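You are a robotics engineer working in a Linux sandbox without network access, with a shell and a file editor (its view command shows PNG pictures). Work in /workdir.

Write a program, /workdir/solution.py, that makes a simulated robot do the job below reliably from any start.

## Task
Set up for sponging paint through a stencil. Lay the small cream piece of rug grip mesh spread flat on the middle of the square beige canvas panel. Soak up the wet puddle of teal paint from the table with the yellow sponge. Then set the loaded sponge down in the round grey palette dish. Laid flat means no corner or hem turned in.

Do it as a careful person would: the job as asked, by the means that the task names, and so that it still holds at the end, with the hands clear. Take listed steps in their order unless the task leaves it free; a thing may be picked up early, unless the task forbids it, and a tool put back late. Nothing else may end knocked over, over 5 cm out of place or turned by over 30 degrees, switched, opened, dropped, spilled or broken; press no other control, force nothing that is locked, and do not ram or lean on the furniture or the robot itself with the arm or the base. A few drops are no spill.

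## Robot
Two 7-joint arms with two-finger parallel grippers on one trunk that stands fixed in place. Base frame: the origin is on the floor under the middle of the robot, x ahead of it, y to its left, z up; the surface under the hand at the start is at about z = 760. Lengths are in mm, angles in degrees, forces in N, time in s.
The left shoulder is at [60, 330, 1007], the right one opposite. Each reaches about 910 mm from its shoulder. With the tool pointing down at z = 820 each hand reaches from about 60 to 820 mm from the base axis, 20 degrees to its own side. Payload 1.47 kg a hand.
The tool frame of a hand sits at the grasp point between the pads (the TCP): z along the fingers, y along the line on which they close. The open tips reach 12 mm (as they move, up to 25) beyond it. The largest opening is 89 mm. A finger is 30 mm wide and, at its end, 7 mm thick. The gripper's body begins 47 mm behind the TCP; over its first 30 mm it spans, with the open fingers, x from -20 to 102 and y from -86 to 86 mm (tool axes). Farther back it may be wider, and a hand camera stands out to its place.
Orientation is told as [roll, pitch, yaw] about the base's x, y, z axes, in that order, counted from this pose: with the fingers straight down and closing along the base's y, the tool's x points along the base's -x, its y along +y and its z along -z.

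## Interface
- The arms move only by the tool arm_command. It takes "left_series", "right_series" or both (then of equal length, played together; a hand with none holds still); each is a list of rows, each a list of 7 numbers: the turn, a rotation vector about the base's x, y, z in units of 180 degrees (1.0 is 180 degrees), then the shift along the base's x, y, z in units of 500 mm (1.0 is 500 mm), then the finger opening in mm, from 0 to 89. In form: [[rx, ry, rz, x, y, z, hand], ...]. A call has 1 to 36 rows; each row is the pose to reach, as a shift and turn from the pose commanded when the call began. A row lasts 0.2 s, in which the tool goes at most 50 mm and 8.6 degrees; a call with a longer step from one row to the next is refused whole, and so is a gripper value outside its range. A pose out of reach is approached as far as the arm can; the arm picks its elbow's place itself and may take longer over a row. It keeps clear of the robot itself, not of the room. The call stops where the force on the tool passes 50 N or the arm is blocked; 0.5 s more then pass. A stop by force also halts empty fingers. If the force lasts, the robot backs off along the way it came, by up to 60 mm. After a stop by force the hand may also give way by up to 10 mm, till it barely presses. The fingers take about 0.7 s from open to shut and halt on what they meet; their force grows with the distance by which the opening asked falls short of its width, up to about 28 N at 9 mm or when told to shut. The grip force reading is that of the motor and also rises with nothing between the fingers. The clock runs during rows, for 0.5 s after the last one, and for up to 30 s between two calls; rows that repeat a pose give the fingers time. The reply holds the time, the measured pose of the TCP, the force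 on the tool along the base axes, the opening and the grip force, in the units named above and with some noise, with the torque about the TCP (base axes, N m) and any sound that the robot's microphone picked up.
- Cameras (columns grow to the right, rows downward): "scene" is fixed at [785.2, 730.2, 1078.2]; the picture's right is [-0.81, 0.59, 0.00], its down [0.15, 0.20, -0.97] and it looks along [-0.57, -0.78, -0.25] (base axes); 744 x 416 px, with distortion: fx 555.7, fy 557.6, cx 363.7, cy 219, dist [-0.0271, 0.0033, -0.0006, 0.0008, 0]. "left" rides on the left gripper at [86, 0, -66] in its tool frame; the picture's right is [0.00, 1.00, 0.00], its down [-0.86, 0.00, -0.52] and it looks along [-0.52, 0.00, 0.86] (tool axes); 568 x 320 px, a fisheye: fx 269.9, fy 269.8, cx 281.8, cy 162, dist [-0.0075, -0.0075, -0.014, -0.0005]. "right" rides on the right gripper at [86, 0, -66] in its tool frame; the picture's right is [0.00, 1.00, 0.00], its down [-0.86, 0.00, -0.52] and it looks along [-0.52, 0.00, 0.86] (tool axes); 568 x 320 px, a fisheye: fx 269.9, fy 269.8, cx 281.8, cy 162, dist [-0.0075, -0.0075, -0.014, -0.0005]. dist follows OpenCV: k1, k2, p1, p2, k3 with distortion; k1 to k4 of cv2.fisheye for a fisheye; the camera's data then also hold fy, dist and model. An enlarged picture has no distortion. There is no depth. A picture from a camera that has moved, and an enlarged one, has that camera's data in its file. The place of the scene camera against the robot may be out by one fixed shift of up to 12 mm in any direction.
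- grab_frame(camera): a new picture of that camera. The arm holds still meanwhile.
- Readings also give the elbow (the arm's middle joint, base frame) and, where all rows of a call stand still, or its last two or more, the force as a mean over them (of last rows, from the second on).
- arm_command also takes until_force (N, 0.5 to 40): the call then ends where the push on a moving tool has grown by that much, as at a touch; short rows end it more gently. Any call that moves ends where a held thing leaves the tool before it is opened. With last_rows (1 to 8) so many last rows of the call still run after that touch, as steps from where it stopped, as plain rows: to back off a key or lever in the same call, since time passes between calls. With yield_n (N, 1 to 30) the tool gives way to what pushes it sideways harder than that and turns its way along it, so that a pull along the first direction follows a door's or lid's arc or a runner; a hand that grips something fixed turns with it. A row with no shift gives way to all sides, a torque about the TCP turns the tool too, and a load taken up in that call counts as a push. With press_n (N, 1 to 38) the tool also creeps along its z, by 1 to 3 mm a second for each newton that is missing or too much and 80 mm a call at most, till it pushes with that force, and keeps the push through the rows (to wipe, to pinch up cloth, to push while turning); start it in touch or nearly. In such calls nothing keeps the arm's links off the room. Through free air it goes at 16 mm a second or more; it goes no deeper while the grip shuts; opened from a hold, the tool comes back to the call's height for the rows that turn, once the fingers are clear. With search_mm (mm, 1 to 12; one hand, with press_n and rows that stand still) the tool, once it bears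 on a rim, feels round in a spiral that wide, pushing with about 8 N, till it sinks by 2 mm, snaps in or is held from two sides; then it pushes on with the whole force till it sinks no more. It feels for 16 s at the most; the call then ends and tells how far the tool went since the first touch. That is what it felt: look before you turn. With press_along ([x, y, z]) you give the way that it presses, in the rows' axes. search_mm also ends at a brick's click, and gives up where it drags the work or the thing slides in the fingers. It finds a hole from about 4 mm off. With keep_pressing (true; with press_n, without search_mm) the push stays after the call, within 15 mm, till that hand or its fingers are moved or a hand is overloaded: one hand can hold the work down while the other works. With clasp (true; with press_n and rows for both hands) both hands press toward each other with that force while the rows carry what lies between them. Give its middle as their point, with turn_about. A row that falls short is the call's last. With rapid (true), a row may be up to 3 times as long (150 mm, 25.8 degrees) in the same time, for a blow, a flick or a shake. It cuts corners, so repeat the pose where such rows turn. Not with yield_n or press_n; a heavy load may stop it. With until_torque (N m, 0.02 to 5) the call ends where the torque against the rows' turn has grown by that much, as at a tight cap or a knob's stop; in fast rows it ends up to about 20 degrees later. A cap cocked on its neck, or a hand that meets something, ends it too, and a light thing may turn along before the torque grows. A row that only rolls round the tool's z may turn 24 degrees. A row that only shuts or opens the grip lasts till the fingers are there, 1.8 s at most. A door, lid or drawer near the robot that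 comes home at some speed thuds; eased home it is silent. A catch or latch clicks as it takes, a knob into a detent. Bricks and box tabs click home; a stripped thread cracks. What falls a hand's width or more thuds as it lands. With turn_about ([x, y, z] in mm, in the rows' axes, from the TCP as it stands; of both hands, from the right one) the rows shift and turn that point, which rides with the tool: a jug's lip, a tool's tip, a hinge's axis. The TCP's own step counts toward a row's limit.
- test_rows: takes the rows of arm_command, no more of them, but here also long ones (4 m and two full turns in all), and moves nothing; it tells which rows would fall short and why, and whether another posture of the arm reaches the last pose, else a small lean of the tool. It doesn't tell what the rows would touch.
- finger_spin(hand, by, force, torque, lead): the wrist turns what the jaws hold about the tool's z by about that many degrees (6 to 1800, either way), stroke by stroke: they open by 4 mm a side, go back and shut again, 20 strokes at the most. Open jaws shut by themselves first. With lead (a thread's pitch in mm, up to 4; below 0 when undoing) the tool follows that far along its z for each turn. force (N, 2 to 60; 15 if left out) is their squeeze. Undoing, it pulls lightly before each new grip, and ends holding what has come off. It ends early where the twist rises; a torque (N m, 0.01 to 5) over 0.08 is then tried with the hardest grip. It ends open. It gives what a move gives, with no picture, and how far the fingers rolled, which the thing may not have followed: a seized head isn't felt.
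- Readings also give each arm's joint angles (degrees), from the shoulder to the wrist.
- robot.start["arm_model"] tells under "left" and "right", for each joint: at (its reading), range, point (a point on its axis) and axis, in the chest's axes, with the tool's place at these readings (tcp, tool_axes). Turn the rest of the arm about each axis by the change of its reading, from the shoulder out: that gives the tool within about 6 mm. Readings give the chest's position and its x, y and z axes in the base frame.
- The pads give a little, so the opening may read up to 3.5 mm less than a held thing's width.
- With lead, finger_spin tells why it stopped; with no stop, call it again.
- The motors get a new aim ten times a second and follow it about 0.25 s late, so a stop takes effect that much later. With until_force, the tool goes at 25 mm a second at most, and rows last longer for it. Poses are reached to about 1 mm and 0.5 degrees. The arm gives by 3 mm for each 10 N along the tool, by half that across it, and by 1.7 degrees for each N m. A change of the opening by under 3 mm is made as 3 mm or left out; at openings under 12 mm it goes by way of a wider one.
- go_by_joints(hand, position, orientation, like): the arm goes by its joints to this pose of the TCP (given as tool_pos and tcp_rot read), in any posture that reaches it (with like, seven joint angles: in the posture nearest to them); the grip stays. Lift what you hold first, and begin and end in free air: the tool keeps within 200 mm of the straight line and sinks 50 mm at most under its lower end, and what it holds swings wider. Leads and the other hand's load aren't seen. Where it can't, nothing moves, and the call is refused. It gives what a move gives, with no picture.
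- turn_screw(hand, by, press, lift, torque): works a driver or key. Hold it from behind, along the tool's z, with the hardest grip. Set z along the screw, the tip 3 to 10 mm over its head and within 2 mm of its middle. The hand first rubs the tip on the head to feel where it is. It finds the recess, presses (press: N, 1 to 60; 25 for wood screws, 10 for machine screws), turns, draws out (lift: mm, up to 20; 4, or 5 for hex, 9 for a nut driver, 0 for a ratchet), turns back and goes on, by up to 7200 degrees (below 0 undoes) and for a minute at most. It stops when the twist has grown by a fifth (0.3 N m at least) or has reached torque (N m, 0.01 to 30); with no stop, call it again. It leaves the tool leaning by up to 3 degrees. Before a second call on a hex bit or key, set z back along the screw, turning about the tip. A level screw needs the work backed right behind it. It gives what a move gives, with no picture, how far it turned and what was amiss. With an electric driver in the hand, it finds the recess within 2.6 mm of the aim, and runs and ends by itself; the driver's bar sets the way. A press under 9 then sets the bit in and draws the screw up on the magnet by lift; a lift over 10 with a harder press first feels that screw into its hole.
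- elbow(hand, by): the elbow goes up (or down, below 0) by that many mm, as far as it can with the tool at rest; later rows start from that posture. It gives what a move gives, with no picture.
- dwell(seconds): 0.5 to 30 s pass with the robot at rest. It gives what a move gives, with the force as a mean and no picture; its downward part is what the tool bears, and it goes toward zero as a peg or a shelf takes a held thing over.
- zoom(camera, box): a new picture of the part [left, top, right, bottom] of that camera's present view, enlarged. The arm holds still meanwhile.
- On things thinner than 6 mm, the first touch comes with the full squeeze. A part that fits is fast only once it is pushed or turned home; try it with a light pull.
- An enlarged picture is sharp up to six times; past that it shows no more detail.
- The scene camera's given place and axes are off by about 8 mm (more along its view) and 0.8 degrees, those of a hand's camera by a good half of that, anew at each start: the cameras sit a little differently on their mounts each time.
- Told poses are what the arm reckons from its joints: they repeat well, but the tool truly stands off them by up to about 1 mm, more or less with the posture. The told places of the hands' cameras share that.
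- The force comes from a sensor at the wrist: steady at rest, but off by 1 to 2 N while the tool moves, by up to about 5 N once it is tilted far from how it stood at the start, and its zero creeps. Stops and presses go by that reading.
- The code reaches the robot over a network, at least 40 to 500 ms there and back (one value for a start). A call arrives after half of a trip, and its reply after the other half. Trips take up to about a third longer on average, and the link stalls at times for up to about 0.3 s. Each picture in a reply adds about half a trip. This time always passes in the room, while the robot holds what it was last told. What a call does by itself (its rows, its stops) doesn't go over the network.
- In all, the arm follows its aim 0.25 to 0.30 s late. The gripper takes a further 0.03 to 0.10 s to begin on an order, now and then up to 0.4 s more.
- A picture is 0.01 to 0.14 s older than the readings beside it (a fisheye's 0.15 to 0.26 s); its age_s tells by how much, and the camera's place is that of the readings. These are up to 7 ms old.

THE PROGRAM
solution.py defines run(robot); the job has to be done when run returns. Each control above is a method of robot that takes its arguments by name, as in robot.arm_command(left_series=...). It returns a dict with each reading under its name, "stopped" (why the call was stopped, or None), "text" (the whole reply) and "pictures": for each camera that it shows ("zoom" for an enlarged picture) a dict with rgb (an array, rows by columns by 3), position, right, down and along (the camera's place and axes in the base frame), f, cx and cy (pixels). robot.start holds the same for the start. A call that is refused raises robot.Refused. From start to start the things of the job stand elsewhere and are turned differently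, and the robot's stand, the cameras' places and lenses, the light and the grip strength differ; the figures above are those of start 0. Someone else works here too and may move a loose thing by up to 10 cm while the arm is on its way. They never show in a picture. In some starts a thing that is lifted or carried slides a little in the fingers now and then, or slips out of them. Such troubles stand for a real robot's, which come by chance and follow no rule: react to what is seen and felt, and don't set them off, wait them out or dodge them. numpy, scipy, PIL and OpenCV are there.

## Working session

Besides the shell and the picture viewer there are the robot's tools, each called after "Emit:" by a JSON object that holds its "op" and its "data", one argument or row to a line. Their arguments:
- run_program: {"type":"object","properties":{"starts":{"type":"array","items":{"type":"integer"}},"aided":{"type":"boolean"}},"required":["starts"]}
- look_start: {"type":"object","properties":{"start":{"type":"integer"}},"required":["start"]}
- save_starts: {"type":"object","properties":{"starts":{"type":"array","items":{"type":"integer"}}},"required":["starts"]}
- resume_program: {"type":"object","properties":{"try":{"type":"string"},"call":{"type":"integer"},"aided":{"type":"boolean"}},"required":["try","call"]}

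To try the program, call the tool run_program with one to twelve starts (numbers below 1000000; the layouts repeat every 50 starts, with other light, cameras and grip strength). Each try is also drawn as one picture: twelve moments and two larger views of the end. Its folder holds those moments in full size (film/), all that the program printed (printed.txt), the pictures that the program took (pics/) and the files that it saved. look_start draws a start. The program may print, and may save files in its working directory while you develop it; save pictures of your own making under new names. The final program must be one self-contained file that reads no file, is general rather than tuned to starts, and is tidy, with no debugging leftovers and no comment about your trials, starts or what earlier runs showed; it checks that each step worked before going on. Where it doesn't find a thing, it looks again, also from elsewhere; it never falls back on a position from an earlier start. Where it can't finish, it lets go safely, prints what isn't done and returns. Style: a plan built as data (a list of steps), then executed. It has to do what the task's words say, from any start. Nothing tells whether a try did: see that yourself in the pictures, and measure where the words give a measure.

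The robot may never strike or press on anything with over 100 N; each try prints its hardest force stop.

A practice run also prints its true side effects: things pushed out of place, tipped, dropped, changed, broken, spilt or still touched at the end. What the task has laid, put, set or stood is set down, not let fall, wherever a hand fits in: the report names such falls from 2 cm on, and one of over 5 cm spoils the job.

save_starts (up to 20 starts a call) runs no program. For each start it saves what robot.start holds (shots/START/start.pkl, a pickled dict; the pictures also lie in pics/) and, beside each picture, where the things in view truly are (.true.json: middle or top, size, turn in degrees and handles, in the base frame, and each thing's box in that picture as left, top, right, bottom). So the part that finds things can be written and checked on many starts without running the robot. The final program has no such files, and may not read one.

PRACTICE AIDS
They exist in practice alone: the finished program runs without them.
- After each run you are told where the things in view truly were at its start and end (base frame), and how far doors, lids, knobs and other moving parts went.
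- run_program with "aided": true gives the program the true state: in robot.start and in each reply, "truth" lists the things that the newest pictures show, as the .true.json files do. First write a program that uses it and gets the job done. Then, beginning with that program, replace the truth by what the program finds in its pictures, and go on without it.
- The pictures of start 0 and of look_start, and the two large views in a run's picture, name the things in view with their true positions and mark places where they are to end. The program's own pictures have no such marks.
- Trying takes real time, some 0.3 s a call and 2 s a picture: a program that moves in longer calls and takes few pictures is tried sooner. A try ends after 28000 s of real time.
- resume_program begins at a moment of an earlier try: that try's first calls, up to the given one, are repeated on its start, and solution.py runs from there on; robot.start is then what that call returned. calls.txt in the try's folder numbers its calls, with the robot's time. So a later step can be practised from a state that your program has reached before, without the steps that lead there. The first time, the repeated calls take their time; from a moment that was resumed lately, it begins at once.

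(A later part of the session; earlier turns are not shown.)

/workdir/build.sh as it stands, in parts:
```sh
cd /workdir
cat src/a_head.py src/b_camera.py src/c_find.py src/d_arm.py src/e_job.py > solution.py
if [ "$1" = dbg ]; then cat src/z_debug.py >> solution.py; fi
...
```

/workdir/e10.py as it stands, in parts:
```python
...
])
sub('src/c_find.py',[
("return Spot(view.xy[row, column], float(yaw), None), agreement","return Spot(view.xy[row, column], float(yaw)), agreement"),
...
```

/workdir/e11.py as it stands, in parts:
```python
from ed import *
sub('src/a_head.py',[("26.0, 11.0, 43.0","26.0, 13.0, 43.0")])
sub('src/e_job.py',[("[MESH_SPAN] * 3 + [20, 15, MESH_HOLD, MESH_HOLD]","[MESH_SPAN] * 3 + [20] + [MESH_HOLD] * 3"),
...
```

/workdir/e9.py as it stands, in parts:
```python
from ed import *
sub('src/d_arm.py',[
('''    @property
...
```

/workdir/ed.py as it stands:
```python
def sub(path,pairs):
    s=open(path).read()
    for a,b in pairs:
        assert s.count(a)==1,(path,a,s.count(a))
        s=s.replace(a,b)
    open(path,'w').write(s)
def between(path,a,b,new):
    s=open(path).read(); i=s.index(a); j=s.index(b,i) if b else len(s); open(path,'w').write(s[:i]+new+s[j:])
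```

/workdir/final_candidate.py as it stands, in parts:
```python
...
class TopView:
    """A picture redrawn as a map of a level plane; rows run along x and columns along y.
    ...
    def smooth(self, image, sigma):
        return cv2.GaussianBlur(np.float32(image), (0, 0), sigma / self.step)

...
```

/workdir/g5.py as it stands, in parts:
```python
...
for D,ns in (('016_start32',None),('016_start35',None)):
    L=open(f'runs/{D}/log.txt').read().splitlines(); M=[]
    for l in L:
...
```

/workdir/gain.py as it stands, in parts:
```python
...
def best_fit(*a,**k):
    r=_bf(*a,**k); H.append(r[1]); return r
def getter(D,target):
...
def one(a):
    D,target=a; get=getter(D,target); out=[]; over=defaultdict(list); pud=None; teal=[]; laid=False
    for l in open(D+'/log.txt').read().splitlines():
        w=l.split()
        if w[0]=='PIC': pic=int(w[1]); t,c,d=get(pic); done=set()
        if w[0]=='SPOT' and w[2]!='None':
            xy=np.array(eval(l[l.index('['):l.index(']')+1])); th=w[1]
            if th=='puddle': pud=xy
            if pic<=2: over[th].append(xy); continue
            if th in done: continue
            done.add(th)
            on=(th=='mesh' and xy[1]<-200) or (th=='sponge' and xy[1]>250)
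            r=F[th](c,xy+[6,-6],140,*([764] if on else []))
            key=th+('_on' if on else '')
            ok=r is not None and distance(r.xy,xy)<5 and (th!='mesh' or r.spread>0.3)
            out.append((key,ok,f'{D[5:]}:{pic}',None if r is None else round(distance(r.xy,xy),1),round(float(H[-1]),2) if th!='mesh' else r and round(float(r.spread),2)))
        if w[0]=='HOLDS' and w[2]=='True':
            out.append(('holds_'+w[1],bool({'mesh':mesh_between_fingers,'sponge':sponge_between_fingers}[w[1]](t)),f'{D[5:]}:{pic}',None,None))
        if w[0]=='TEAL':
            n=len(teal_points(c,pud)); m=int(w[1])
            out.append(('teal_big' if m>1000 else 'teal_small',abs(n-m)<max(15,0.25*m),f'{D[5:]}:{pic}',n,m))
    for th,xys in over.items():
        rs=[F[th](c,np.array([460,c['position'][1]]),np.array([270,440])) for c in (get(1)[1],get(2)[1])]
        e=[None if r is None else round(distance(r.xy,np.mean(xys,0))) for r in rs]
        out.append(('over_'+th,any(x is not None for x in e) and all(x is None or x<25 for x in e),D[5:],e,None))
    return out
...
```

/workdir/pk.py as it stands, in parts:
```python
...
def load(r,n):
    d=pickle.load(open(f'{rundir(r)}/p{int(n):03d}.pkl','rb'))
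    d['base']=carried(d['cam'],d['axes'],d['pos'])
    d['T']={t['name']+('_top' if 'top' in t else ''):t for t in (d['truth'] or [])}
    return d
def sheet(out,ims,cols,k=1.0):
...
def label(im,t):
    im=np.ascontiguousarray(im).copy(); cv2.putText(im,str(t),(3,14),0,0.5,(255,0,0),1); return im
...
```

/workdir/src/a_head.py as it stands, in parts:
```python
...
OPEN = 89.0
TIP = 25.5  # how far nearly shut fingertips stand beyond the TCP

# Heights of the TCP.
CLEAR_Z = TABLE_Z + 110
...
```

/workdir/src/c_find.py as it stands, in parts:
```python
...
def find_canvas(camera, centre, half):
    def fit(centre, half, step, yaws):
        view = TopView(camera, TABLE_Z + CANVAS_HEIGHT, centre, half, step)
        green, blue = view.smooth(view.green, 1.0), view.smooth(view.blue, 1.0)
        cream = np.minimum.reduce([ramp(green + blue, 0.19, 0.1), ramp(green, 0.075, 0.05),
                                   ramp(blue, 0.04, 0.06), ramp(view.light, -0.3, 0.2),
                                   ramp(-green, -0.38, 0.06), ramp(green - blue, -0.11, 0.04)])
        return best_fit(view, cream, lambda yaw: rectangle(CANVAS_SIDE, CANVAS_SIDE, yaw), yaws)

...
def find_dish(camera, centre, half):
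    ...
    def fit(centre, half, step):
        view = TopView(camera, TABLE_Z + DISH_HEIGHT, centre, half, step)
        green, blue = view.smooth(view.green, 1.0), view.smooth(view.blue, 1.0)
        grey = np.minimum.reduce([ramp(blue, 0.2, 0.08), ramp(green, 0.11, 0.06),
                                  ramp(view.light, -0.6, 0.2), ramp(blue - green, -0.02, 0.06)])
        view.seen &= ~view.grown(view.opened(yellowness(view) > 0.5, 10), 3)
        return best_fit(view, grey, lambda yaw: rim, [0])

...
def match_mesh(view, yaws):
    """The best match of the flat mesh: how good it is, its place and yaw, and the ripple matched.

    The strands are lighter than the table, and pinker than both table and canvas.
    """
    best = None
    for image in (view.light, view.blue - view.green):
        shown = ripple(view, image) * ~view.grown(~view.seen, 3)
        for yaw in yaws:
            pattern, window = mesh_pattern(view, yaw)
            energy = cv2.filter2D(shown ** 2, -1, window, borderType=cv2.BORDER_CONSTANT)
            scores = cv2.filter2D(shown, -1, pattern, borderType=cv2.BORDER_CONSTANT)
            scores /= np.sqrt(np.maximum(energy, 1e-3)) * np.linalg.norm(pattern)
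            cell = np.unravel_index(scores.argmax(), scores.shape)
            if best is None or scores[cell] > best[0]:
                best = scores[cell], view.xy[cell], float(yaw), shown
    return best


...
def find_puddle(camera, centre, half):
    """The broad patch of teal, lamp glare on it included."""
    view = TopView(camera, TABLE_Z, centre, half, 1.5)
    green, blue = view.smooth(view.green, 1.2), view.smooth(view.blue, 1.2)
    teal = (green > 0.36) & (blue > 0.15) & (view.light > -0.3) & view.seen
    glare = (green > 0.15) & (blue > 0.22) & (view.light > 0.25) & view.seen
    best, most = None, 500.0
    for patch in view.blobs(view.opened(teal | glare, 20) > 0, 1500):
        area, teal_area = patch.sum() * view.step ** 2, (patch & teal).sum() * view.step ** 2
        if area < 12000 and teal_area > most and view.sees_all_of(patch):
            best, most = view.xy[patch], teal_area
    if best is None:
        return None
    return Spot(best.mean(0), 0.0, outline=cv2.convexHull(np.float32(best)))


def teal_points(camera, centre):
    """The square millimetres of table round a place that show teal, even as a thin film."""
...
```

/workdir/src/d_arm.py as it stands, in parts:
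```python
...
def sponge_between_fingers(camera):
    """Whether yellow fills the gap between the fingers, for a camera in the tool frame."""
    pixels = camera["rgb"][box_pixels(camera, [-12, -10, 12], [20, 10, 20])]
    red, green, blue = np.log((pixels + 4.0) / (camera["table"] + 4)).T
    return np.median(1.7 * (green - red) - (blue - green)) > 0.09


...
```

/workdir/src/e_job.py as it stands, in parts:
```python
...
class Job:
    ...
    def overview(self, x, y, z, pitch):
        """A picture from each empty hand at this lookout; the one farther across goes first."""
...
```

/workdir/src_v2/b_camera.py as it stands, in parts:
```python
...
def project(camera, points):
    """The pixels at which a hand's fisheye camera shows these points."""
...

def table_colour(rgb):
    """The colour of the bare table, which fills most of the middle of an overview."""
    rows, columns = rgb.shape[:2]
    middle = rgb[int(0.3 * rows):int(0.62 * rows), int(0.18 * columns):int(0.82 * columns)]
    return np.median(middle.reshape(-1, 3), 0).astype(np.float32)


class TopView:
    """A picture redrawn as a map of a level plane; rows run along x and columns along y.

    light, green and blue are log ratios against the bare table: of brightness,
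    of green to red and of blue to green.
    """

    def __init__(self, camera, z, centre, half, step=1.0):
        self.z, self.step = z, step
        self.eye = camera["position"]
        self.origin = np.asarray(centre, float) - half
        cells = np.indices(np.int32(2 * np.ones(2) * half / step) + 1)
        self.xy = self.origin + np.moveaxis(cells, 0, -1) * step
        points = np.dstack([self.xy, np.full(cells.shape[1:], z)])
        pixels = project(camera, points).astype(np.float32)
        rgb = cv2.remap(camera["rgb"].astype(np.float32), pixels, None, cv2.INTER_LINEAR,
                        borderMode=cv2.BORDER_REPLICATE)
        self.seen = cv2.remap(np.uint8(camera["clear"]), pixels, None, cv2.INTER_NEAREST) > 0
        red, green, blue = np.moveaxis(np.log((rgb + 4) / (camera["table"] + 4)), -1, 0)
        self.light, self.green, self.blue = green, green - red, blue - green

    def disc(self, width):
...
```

```bash
cd /workdir && cat > h1.py <<'E'
exec(open('pk.py').read().split("if __name__")[0])
ims=[]
for D in sorted(glob.glob('runs/013_*')+glob.glob('runs/016_*')+glob.glob('runs/012_*')):
    for n in (1,2):
        try: ims.append(pickle.load(open(f'{D}/p{n:03d}.pkl','rb'))['cam']['rgb'])
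        except Exception: pass
print(len(ims))
def mid(rgb):
    r,c=rgb.shape[:2]; return rgb[int(.3*r):int(.62*r),int(.18*c):int(.82*c)].reshape(-1,3).astype(np.float32)
def A(rgb):
    m=mid(rgb); c=np.median(m,0); d=m[m[:,0]<248]; return c[1]*np.median(d[:,0]/(d[:,1]+1))
def B(rgb):
    c=np.median(mid(rgb),0); m=rgb.reshape(-1,3).astype(np.float32); d=m[(m[:,0]<248)&(m[:,0]>200)]; return c[1]*np.median(d[:,0]/d[:,1])
def C(rgb):
    m=mid(rgb); c=np.median(m,0); d=m[(m[:,0]<248)&(m[:,0]>215)]; return c[1]*np.median(d[:,0]/d[:,1])
def Dd(rgb):
    c=np.median(mid(rgb),0); m=rgb.reshape(-1,3).astype(np.float32); d=m[(m[:,0]<248)&(m[:,0]>200)]
    d=d[abs(np.log(d[:,2]/d[:,1]*c[1]/c[2]))<0.04]
    return c[1]*np.median(d[:,0]/d[:,1])
for t in (190,205,226):
  for f in (A,B,C,Dd):
    e=[]
    for im in ims:
        c=np.median(mid(im),0); g=t/c[1]
        if c[0]*g<248: continue
        o=np.uint8(np.minimum(im*g,255)); e.append(np.log(f(o)/(c[0]*g)))
    print(t,f.__name__,len(e),np.percentile(e,[0,10,50,90,100]).round(3))
for s,n in((43,'left'),(3044,'left'),(3008,'right'),(3056,'left')):
    im=pickle.load(open(f'shots/{s}/start.pkl','rb'))['pictures'][n]['rgb']
    print(s,np.median(mid(im),0),[round(float(f(im))) for f in (A,B,C,Dd)], np.bincount(im[...,0].ravel(),minlength=256)[240:])
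im=cv2.imread('runs/020_start43/pics/002_left.png')[...,::-1]; print(np.median(mid(im),0),[round(float(f(im))) for f in (A,B,C,Dd)])
print('R/G',np.percentile([np.median(mid(i),0)[0]/np.median(mid(i),0)[1] for i in ims],[0,10,50,90,100]),'G/B',np.percentile([np.median(mid(i),0)[1]/np.median(mid(i),0)[2] for i in ims],[0,10,50,90,100]))
E
python3 h1.py
```

```text
56
190 A 19 [0.01 0.02 0.03 0.07 0.09]
190 B 19 [0.03 0.04 0.05 0.06 0.07]
190 C 19 [0.   0.02 0.03 0.08 0.09]
190 Dd 19 [0.01 0.01 0.02 0.04 0.04]
205 A 55 [0.01 0.03 0.05 0.1  0.11]
205 B 55 [0.04 0.05 0.06 0.08 0.1 ]
205 C 55 [0.02 0.03 0.06 0.1  0.12]
205 Dd 55 [0.   0.01 0.03 0.06 0.07]
226 A 56 [-0.22 -0.11  0.05  0.1   0.11]
226 B 56 [0.04 0.06 0.08 0.1  0.11]
226 C 56 [-0.38 -0.25  0.05  0.1   0.12]
226 Dd 56 [0.02 0.03 0.05 0.07 0.09]
43 [252. 196. 137.] [265, 265, 261, 258] [ 1468  1512  1583  1610  1696  1654  1670  1610  1699  1773  1955  2940  5358 10227 15758 53225]
3044 [254. 220. 147.] [306, 307, 306, 302] [ 1226  1184  1044  1045  1104  1025  1067  1128  1174  1297  1454  1924  4079 10833 22016 71551]
3008 [254. 198. 149.] [271, 277, 273, 263] [ 1859  2001  1895  1831  1863  1881  1969  2084  2062  1886  1903  1889  1937  3404 11426 40717]
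3056 [241. 193. 140.] [243, 245, 243, 242] [ 2029  2138  2097  2170  2181  2276  2226  2072  1844  1790  1669  1801  2424  3655  5144 15787]
[254. 226. 158.] [298, 303, 300, 300]
R/G [1.2  1.25 1.29 1.34 1.39] G/B [1.3  1.35 1.43 1.52 1.58]
```

```bash
cd /workdir && rm -rf src_v3 && cp -r src src_v3 && python3 - <<'E'
from ed import *
sub('src/a_head.py',[("""TIP = 25.5  # how far nearly shut fingertips stand beyond the TCP
""","""TIP = 25.5  # how far nearly shut fingertips stand beyond the TCP
CLIPPED = 248  # a colour channel this bright is overexposed
""")])
between('src/b_camera.py','def table_colour','class TopView','''def table_colour(rgb):
    """The colour of the bare table, which fills most of the middle of an overview.

    If its red is overexposed, that is reckoned from the table's darker parts.
    """
    rows, columns = rgb.shape[:2]
    middle = rgb[int(0.3 * rows):int(0.62 * rows), int(0.18 * columns):int(0.82 * columns)]
    colour = np.median(middle.reshape(-1, 3), 0).astype(np.float32)
    red, green, blue = np.moveaxis(rgb + 1.0, -1, 0)
    darker = (red > 200) & (red < CLIPPED) & (abs(blue / green * colour[1] / colour[2] - 1) < 0.04)
    if colour[0] > CLIPPED and darker.any():
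        colour[0] = max(colour[0], 0.97 * colour[1] * np.median((red / green)[darker]))
    return colour


def tints(rgb, table):
    """Log ratios against the bare table: of brightness, of green to red and of blue to green.

    Where red is overexposed, the second is guessed from the third.
    """
    red, green, blue = np.moveaxis(np.log((rgb + 4.0) / (table + 4)), -1, 0)
    light, green, blue = green, green - red, blue - green
    guess = np.minimum(green, np.maximum(0.8 * blue, -0.25 * blue))
    return light, np.where(rgb[..., 0] > CLIPPED, guess, green), blue


''')
sub('src/b_camera.py',[('''    """A picture redrawn as a map of a level plane; rows run along x and columns along y.

    light, green and blue are log ratios against the bare table: of brightness,
    of green to red and of blue to green.
    """
''','''    """A picture redrawn as a map of a level plane; rows run along x and columns along y."""
'''),
('''        red, green, blue = np.moveaxis(np.log((rgb + 4) / (camera["table"] + 4)), -1, 0)
        self.light, self.green, self.blue = green, green - red, blue - green
''','''        self.light, self.green, self.blue = tints(rgb, camera["table"])
        self.white = rgb.min(-1) > CLIPPED - 10
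''')])
sub('src/c_find.py',[("        return best_fit(view, cream, lambda yaw","        cream = np.maximum(cream, view.white)\n        return best_fit(view, cream, lambda yaw"),
("        return best_fit(view, grey, lambda yaw: rim, [0])","        return best_fit(view, np.maximum(grey, view.white), lambda yaw: rim, [0])")])
sub('src/d_arm.py',[('''    red, green, blue = np.log((pixels + 4.0) / (camera["table"] + 4)).T
    return np.median(1.7 * (green - red) - (blue - green)) > 0.09''','''    _, green, blue = tints(pixels, camera["table"])
    return np.median(1.7 * green - blue) > 0.09''')])
E
time python3 gain.py 0 200 226
```

```text
== target 0.0
canvas         54/54 min 0.83 
dish           37/37 min 0.78 
holds_mesh     36/36  
holds_sponge   145/145  
mesh           38/38 min 0.77 
mesh_on        33/36 min 0.33 [('013_start17:22', None, None), ('013_start19:8', 0.7, 0.19), ('013_start19:22', 0.5, -0.2)]
over_canvas    18/18  
over_dish      17/18  [('016_start34', [183, 183], None)]
over_mesh      18/18  
over_puddle    18/18  
over_sponge    18/18  
sponge         36/36 min 0.39 
sponge_on      18/18 min 0.86 
teal_big       36/36  
teal_small     72/72  
== target 200.0
canvas         53/54 min 0.79 [('013_start18:6', None, 0.75)]
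dish           37/37 min 0.76 
holds_mesh     36/36  
holds_sponge   145/145  
mesh           38/38 min 0.60 
mesh_on        19/36 min 0.35 [('013_start14:8', None, None), ('013_start14:22', None, None), ('013_start15:9', None, None)]
over_canvas    18/18  
over_dish      17/18  [('016_start34', [182, 183], None)]
over_mesh      18/18  
over_puddle    18/18  
over_sponge    17/18  [('013_start19', [None, None], None)]
sponge         34/36 min 0.63 [('013_start19:9', None, 0.11), ('016_start35:9', 191.9, 0.57)]
sponge_on      18/18 min 0.58 
teal_big       34/36  [('013_start18:13', 2482, 4333), ('016_start35:12', 2749, 3850)]
teal_small     72/72  
== target 226.0
canvas         54/54 min 0.82 
dish           33/37 min 0.78 [('013_start16:19', None, 0.68), ('013_start18:19', None, 0.69), ('016_start32:19', None, 0.68)]
holds_mesh     36/36  
holds_sponge   145/145  
mesh           38/38 min 0.51 
mesh_on        2/36 min 0.33 [('013_start14:8', None, None), ('013_start14:22', None, None), ('013_start15:9', None, None)]
over_canvas    18/18  
over_dish      17/18  [('016_start34', [None, 183], None)]
over_mesh      18/18  
over_puddle    7/18  [('013_start15', [None, None], None), ('013_start16', [None, None], None), ('013_start17', [None, None], None)]
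over_sponge    4/18  [('013_start14', [None, None], None), ('013_start16', [None, None], None), ('013_start17', [220, None], None)]
sponge         26/36 min 0.45 [('013_start14:9', None, 0.42), ('013_start18:9', None, 0.34), ('013_start18:10', 6.5, 0.72)]
sponge_on      16/18 min 0.62 [('013_start16:20', None, 0.38), ('013_start18:20', None, 0.42)]
teal_big       18/36  [('013_start14:13', 2186, 4433), ('013_start15:14', 54, 4235), ('013_start18:12', 104, 4306)]
teal_small     71/72  [('016_start30:15', 12, 49)]
real	2m24.500s
user	4m34.950s
sys	0m5.165s
```

```bash
cd /workdir && mv src src_new && cp -r src_v3 src && python3 gain.py 0; rm -rf src; mv src_new src
cat > h2.py <<'E'
exec(open('gain.py').read().split("if __name__=='__main__':")[0])
ims=[]
for a in sys.argv[2:]:
    D,n=a.split(':'); t,c,d=getter('runs/'+D,float(sys.argv[1]))(int(n))
    l,g,b=tints(c['rgb'],c['table'])
    ims+=[label(c['rgb'],f"{a} {c['table'].round()}"),np.uint8(np.clip(128+g*400,0,255)),np.uint8(np.clip(128+b*400,0,255))]
sheet('v/t.png',ims,3,1.0)
E
python3 h2.py 226 013_start14:9 013_start15:14 013_start16:19 013_start15:1
```

```text
== target 0.0
canvas         54/54 min 0.83 
dish           37/37 min 0.78 
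holds_mesh     36/36  
holds_sponge   145/145  
mesh           38/38 min 0.77 
mesh_on        36/36 min 0.51 
over_canvas    18/18  
over_dish      17/18  [('016_start34', [183, 183], None)]
over_mesh      18/18  
over_puddle    18/18  
over_sponge    18/18  
sponge         36/36 min 0.78 
sponge_on      18/18 min 0.86 
teal_big       36/36  
teal_small     72/72  
```

View /workdir/v/t.png

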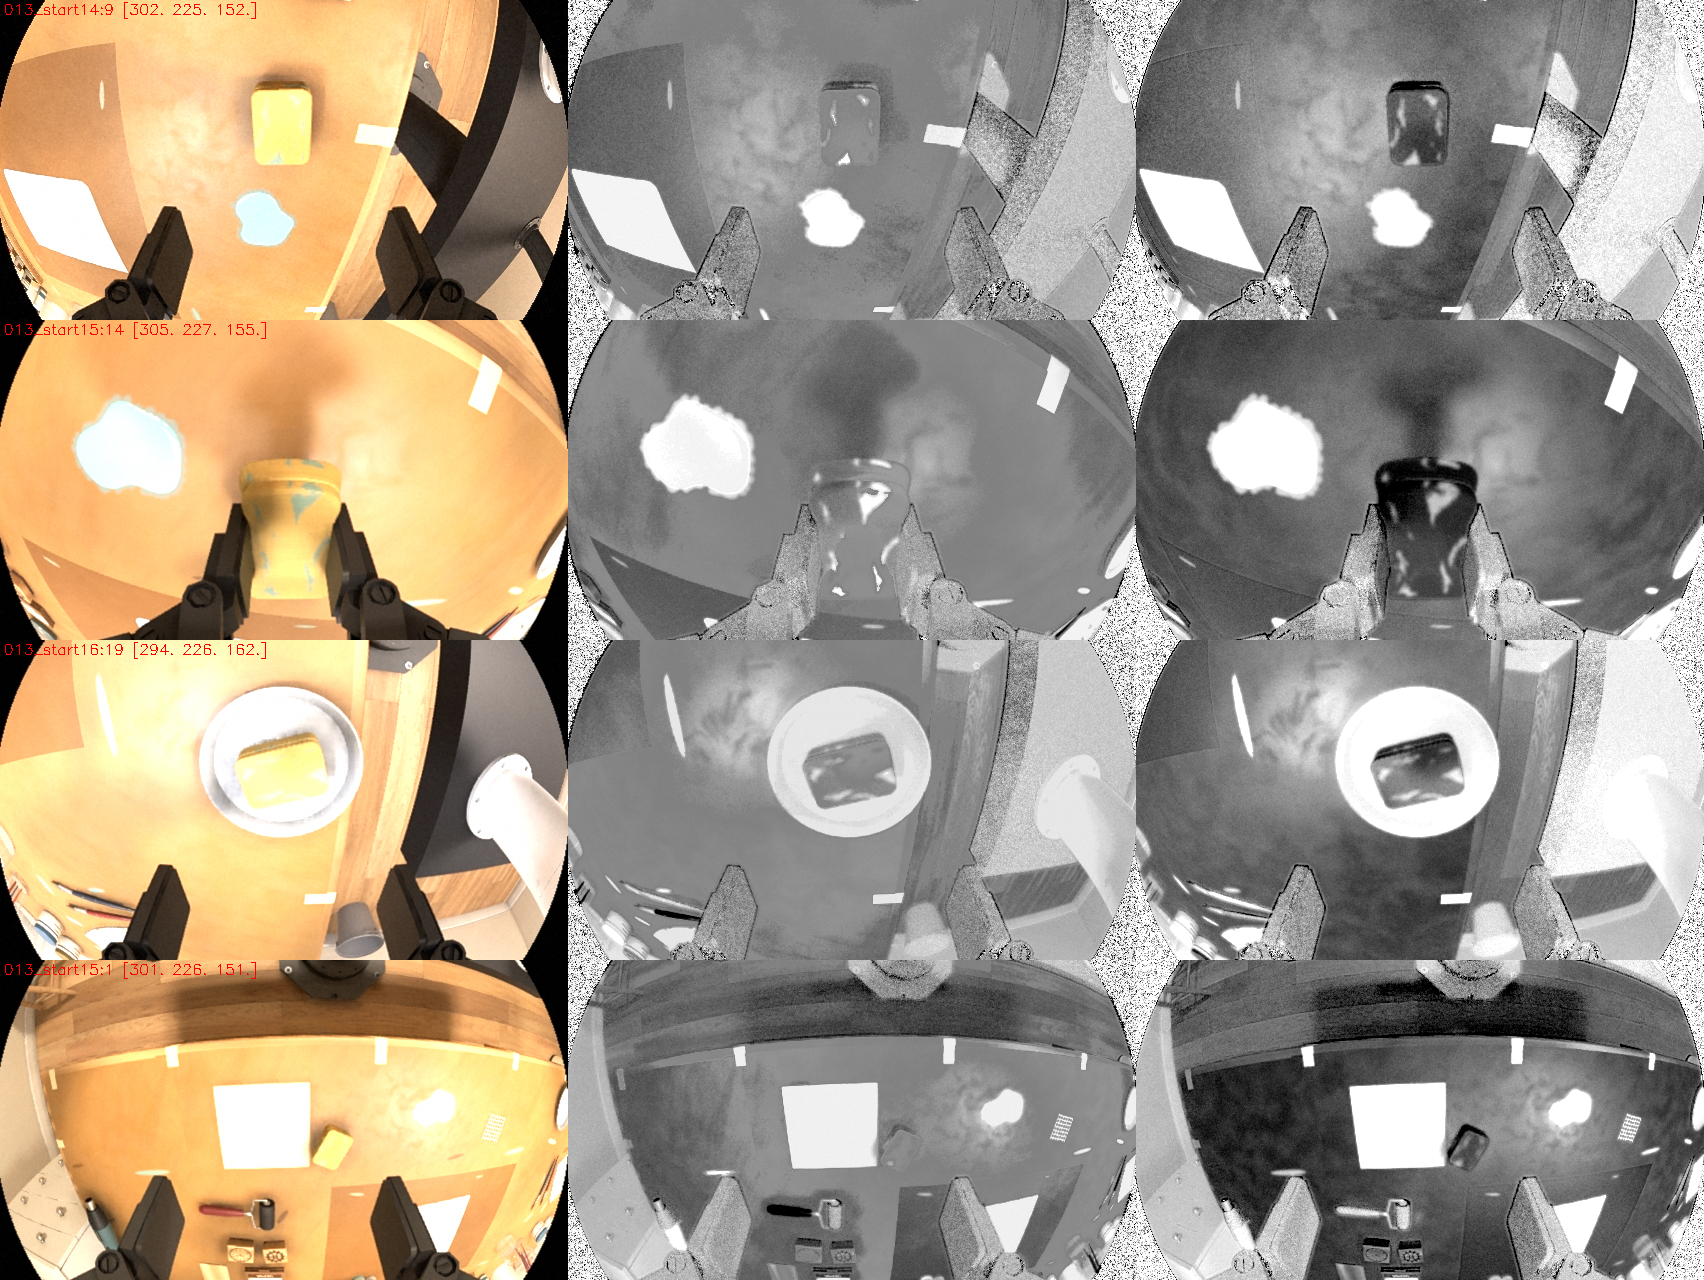

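```bash
cd /workdir && rm -rf src_try1 && cp -r src src_try1 && cp src_v3/*.py src/ && cat > h3.py <<'E'
exec(open('gain.py').read().split("if __name__=='__main__':")[0])
import matplotlib; matplotlib.use('Agg'); import matplotlib.pyplot as plt
P=defaultdict(list); rng=np.random.default_rng(0)
for D in sorted(glob.glob('runs/013_*')+glob.glob('runs/016_*')):
    get=getter(D,0); first={}
    for l in open(D+'/log.txt').read().splitlines():
        w=l.split()
        if w[0]=='PIC': pic=int(w[1]); t,c,d=get(pic)
        if w[0]=='SPOT' and w[2]!='None' and w[1] in('sponge','canvas','dish','puddle') and c['table'][0]<215:
            xy=np.array(eval(l[l.index('['):l.index(']')+1])); th=w[1]
            if th=='dish' and pic>17: continue
            v=TopView(c,{'sponge':788,'canvas':764,'dish':770,'puddle':760}[th],xy,130,2.0)
            r=np.linalg.norm(v.xy-xy,axis=-1); F3=np.dstack([v.smooth(i,1.5) for i in(v.light,v.green,v.blue)])
            a=F3[(r<{'sponge':17,'canvas':65,'dish':50,'puddle':22}[th])&v.seen]
            if len(a): P[th].append(a[rng.integers(len(a),size=60)])
            if th=='sponge' and xy[1]<200:
                a=F3[(r>55)&(r<90)&v.seen&(v.xy[...,0]>300)&(v.xy[...,0]<520)]
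                P['table'].append(a[rng.integers(len(a),size=150)])
fig,ax=plt.subplots(1,3,figsize=(18,6.5))
for k,col in(('table','saddlebrown'),('sponge','gold'),('canvas','magenta'),('dish','grey'),('puddle','teal')):
    a=np.vstack(P[k]); print(k,np.percentile(a,[10,50,90],axis=0).T.round(2).tolist())
    ax[0].scatter(a[:,2],a[:,0],s=2,c=col); ax[1].scatter(a[:,2],a[:,1],s=2,c=col); ax[2].scatter(a[:,2],a[:,0]-a[:,1],s=2,c=col)
for a,n in zip(ax,('light','green','red')): a.set_ylabel(n); a.set_xlabel('blue'); a.grid(); a.set_xlim(-.45,.65); a.set_ylim(-.5,.7)
plt.tight_layout(); plt.savefig('v/t.png',dpi=90)
E
python3 h3.py
```

```text
Traceback (most recent call last):
  File "/workdir/h3.py", line 2, in <module>
    import matplotlib; matplotlib.use('Agg'); import matplotlib.pyplot as plt
    ^^^^^^^^^^^^^^^^^
ModuleNotFoundError: No module named 'matplotlib'
```

View /workdir/v/t.png

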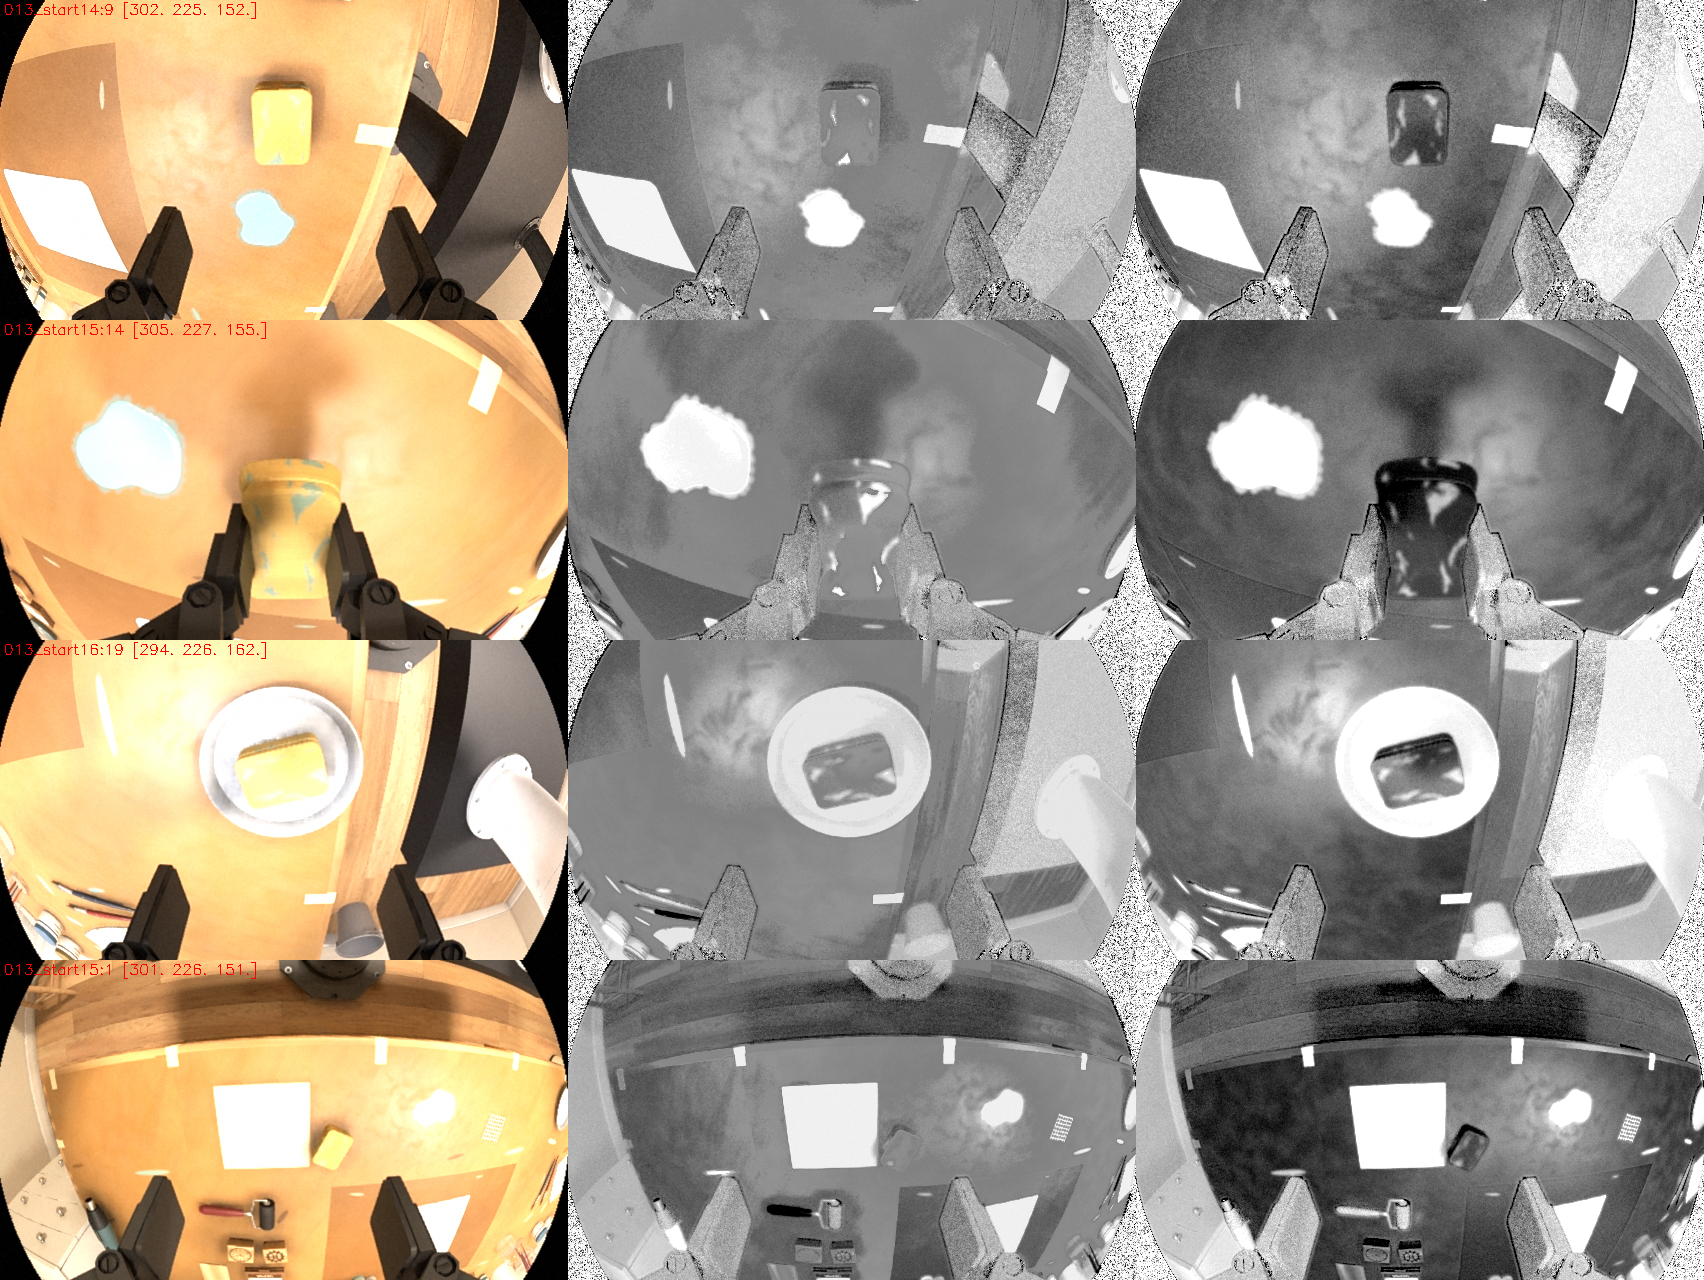

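```bash
cd /workdir && python3 - <<'E'
s=open('h3.py').read()
s=s.replace("import matplotlib; matplotlib.use('Agg'); import matplotlib.pyplot as plt\n","")
s=s[:s.index("fig,ax=")]+'''ims=[np.full((600,550,3),255,np.uint8) for _ in range(3)]
X=lambda b:int((b+.45)*500); Y=lambda v:int((.7-v)*500)
for im in ims:
    for q in np.arange(-.5,.8,.1):
        c=(0,0,0) if abs(q)<.01 else (220,220,220); cv2.line(im,(X(q),0),(X(q),600),c); cv2.line(im,(0,Y(q)),(550,Y(q)),c)
for k,col in(('table',(130,70,20)),('sponge',(240,190,0)),('canvas',(255,0,255)),('dish',(128,128,128)),('puddle',(0,160,160))):
    a=np.vstack(P[k]); print(k,np.percentile(a,[10,50,90],axis=0).T.astype(float).round(2).tolist())
    for l,g,b in a:
        for im,v in zip(ims,(l,g,l-g)): cv2.circle(im,(X(b),Y(v)),1,col,-1)
sheet('v/t.png',[label(i,n+' vs blue (grid 0.1)') for i,n in zip(ims,('light','green','red'))],3)
'''
open('h3.py','w').write(s)
E
rm v/t.png; python3 h3.py
```

```text
table [[-0.31, -0.03, 0.18], [-0.07, -0.01, 0.13], [-0.11, -0.01, 0.15]]
sponge [[-0.14, 0.16, 0.26], [0.03, 0.05, 0.1], [-0.21, -0.17, -0.08]]
canvas [[0.03, 0.26, 0.41], [0.11, 0.14, 0.17], [0.12, 0.15, 0.17]]
dish [[0.24, 0.38, 0.44], [0.21, 0.22, 0.23], [0.28, 0.3, 0.32]]
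puddle [[0.32, 0.42, 0.54], [0.25, 0.42, 0.52], [0.29, 0.33, 0.35]]
```

View /workdir/v/t.png

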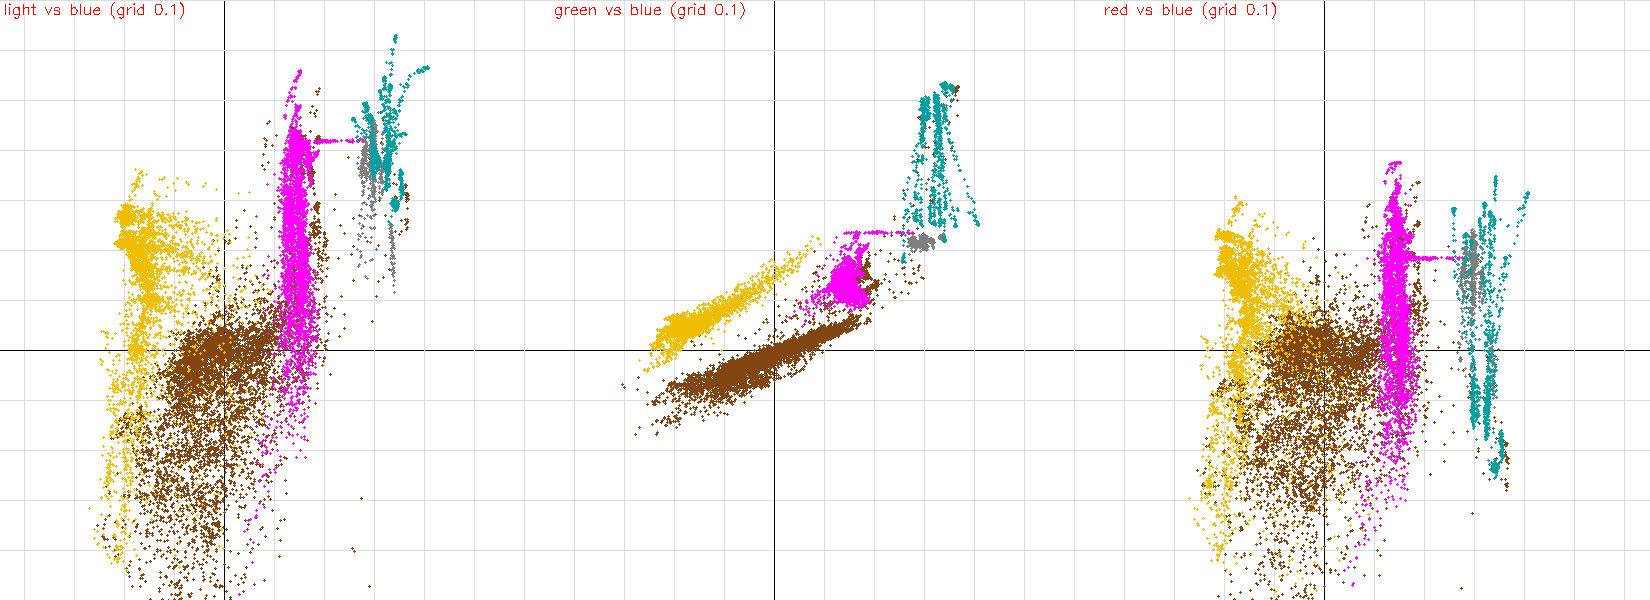

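```bash
cd /workdir && cp src_try1/*.py src/ && python3 - <<'E'
from ed import *
between('src/b_camera.py','def tints','class TopView','''def tints(rgb, table):
    """Log ratios against the bare table: of brightness, of green to red and of blue to green.

    An overexposed red is taken to be no less than that of the well lit table.
    """
    red, green, blue = np.moveaxis(np.log((rgb + 4.0) / (table + 4)), -1, 0)
    well_lit = 0.04 + 0.5 * np.minimum(blue - green, 0)
    red = np.where(rgb[..., 0] > CLIPPED, np.maximum(red, well_lit), red)
    return green, green - red, blue - green


''')
sub('src/c_find.py',[("""    glare = (green > 0.15) & (blue > 0.22) & (view.light > 0.25) & view.seen
""","""    glare = ((green > 0.15) & (blue > 0.22) & (view.light > 0.25) | view.white) & view.seen
""")])
E
time python3 gain.py 0 185 200 226
```

```text
== target 0.0
canvas         54/54 min 0.83 
dish           37/37 min 0.78 
holds_mesh     36/36  
holds_sponge   145/145  
mesh           38/38 min 0.77 
mesh_on        36/36 min 0.51 
over_canvas    18/18  
over_dish      17/18  [('016_start34', [183, 183], None)]
over_mesh      18/18  
over_puddle    18/18  
over_sponge    18/18  
sponge         36/36 min 0.78 
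sponge_on      18/18 min 0.86 
teal_big       36/36  
teal_small     72/72  
== target 185.0
canvas         54/54 min 0.83 
dish           37/37 min 0.78 
holds_mesh     36/36  
holds_sponge   145/145  
mesh           38/38 min 0.63 
mesh_on        30/36 min 0.40 [('013_start14:22', None, None), ('013_start15:9', 12.0, -0.91), ('013_start15:24', 0.5, 0.05)]
over_canvas    18/18  
over_dish      17/18  [('016_start34', [183, 183], None)]
over_mesh      18/18  
over_puddle    18/18  
over_sponge    18/18  
sponge         36/36 min 0.75 
sponge_on      18/18 min 0.90 
teal_big       36/36  
teal_small     71/72  [('016_start35:14', 155, 6)]
== target 200.0
canvas         48/54 min 0.81 [('013_start15:7', None, 0.72), ('013_start18:6', None, 0.7), ('016_start33:6', None, 0.72)]
dish           37/37 min 0.78 
holds_mesh     36/36  
holds_sponge   145/145  
mesh           38/38 min 0.39 
mesh_on        22/36 min 0.32 [('013_start14:8', 12.0, -0.72), ('013_start14:22', None, None), ('013_start15:9', None, None)]
over_canvas    18/18  
over_dish      17/18  [('016_start34', [183, 183], None)]
over_mesh      18/18  
over_puddle    18/18  
over_sponge    17/18  [('013_start16', [None, None], None)]
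sponge         36/36 min 0.73 
sponge_on      18/18 min 0.89 
teal_big       34/36  [('013_start18:13', 2616, 4333), ('016_start35:12', 2541, 3850)]
teal_small     65/72  [('013_start14:14', 93, 12), ('013_start21:15', 85, 5), ('013_start21:17', 41, 0)]
== target 226.0
canvas         12/54 min 0.80 [('013_start14:6', None, 0.7), ('013_start15:7', None, 0.62), ('013_start15:8', None, 0.7)]
dish           32/37 min 0.76 [('013_start20:20', None, 0.69), ('013_start21:19', None, 0.71), ('016_start33:19', None, 0.71)]
holds_mesh     36/36  
holds_sponge   145/145  
mesh           38/38 min 0.41 
mesh_on        3/36 min 0.53 [('013_start14:8', None, None), ('013_start14:22', None, None), ('013_start15:9', None, None)]
over_canvas    17/18  [('016_start37', [None, None], None)]
over_dish      16/18  [('016_start34', [185, 183], None), ('016_start37', [None, None], None)]
over_mesh      18/18  
over_puddle    8/18  [('013_start15', [None, None], None), ('013_start16', [None, None], None), ('013_start17', [None, None], None)]
over_sponge    15/18  [('013_start16', [None, None], None), ('013_start19', [63, None], None), ('016_start30', [None, None], None)]
sponge         33/36 min 0.36 [('013_start19:9', None, 0.22), ('016_start34:10', None, 0.39), ('016_start35:9', None, 0.52)]
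sponge_on      17/18 min 0.62 [('013_start18:20', 5.5, 0.56)]
teal_big       25/36  [('013_start15:13', 5711, 4245), ('013_start15:14', 2016, 4235), ('013_start18:12', 116, 4306)]
teal_small     43/72  [('013_start14:15', 41, 4), ('013_start14:16', 93, 0), ('013_start15:15', 1066, 2)]
real	3m22.957s
user	6m23.409s
sys	0m7.695s
```

```bash
cd /workdir && python3 - <<'E'
from ed import *
between('src/b_camera.py','def tints','class TopView','''def tints(rgb, table):
    """Log ratios against the bare table: of brightness, of green to red and of blue to green.

    An overexposed red is guessed: as that of a whitish thing, or else of the well lit table.
    """
    red, light, blue = np.moveaxis(np.log((rgb + 4.0) / (table + 4)), -1, 0)
    blue = blue - light
    guess = np.where(blue > 0, np.minimum(light - 0.8 * blue, 0.15), 0.04 + 0.5 * blue)
    red = np.where(rgb[..., 0] > CLIPPED, np.maximum(red, guess), red)
    return light, light - red, blue


''')
E
time python3 gain.py 0 185 200 226
```

```text
== target 0.0
canvas         54/54 min 0.83 
dish           37/37 min 0.78 
holds_mesh     36/36  
holds_sponge   145/145  
mesh           38/38 min 0.77 
mesh_on        36/36 min 0.33 
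over_canvas    18/18  
over_dish      17/18  [('016_start34', [183, 183], None)]
over_mesh      18/18  
over_puddle    18/18  
over_sponge    18/18  
sponge         36/36 min 0.78 
sponge_on      18/18 min 0.86 
teal_big       36/36  
teal_small     72/72  
== target 185.0
canvas         53/54 min 0.83 [('013_start18:6', None, 0.77)]
dish           37/37 min 0.78 
holds_mesh     36/36  
holds_sponge   145/145  
mesh           38/38 min 0.63 
mesh_on        31/36 min 0.33 [('013_start14:22', None, None), ('013_start15:9', 8.5, -0.35), ('013_start17:22', 0.0, -0.27)]
over_canvas    18/18  
over_dish      17/18  [('016_start34', [182, 183], None)]
over_mesh      18/18  
over_puddle    18/18  
over_sponge    18/18  
sponge         36/36 min 0.75 
sponge_on      18/18 min 0.90 
teal_big       36/36  
teal_small     72/72  
== target 200.0
canvas         53/54 min 0.79 [('013_start18:6', None, 0.75)]
dish           37/37 min 0.78 
holds_mesh     36/36  
holds_sponge   145/145  
mesh           38/38 min 0.39 
mesh_on        19/36 min 0.35 [('013_start14:8', None, None), ('013_start14:22', None, None), ('013_start15:9', None, None)]
over_canvas    18/18  
over_dish      17/18  [('016_start34', [182, 183], None)]
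over_mesh      18/18  
over_puddle    18/18  
over_sponge    17/18  [('013_start16', [None, None], None)]
sponge         36/36 min 0.73 
sponge_on      18/18 min 0.89 
teal_big       34/36  [('013_start18:13', 2615, 4333), ('016_start35:12', 2482, 3850)]
teal_small     72/72  
== target 226.0
canvas         54/54 min 0.82 
dish           33/37 min 0.76 [('013_start16:19', None, 0.74), ('013_start18:19', None, 0.72), ('016_start30:19', None, 0.74)]
holds_mesh     36/36  
holds_sponge   145/145  
mesh           38/38 min 0.35 
mesh_on        2/36 min 0.33 [('013_start14:8', None, None), ('013_start14:22', None, None), ('013_start15:9', None, None)]
over_canvas    18/18  
over_dish      17/18  [('016_start34', [None, 183], None)]
over_mesh      18/18  
over_puddle    8/18  [('013_start15', [None, None], None), ('013_start16', [None, None], None), ('013_start17', [None, None], None)]
over_sponge    16/18  [('013_start16', [None, None], None), ('013_start19', [63, None], None)]
sponge         32/36 min 0.65 [('013_start19:9', None, 0.22), ('016_start34:10', None, 0.4), ('016_start35:9', None, 0.53)]
sponge_on      17/18 min 0.59 [('013_start18:20', 7.0, 0.55)]
teal_big       27/36  [('013_start18:12', 165, 4306), ('013_start18:13', 1264, 4333), ('013_start21:12', 2332, 4167)]
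teal_small     58/72  [('013_start14:15', 56, 4), ('013_start15:15', 5215, 2), ('013_start15:16', 788, 0)]
real	3m23.454s
user	6m25.721s
sys	0m8.111s
```

```bash
cd /workdir && python3 - <<'E'
from ed import *
sub('src/b_camera.py',[("""        self.white = rgb.min(-1) > CLIPPED - 10
""","""        self.pink = np.log(rgb + 4) @ np.float32([1, -2, 1])
        self.white = rgb.min(-1) > CLIPPED - 10
""")])
sub('src/c_find.py',[("(view.light, view.blue - view.green)","(view.light, view.pink)")])
E
cat > h4.py <<'E'
exec(open('gain.py').read().split("if __name__=='__main__':")[0])
ims=[]
for a in sys.argv[2:]:
    D,n=a.split(':'); t,c,d=getter('runs/'+D,float(sys.argv[1]))(int(n))
    pud=[np.array(eval(l[l.index('['):l.index(']')+1])) for l in open(f'runs/{D}/log.txt') if 'SPOT puddle (' in l][-1]
    p=teal_points(c,pud); im=c['rgb'].copy()
    if len(p):
        px=project(c,np.c_[p,np.full(len(p),760)]).round().astype(int); im[px[:,1],px[:,0]]=(0,0,255)
    l,g,b=tints(c['rgb'],c['table'])
    ims+=[label(c['rgb'],f"{a} {c['table'].round()}"),label(im,len(p)),np.uint8(np.clip(128+(g-.7*b)*800,0,255))]
sheet('v/t.png',ims,3,.8)
E
python3 h4.py 226 013_start15:15 013_start14:15 013_start18:12
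```

```text
(no output)
```

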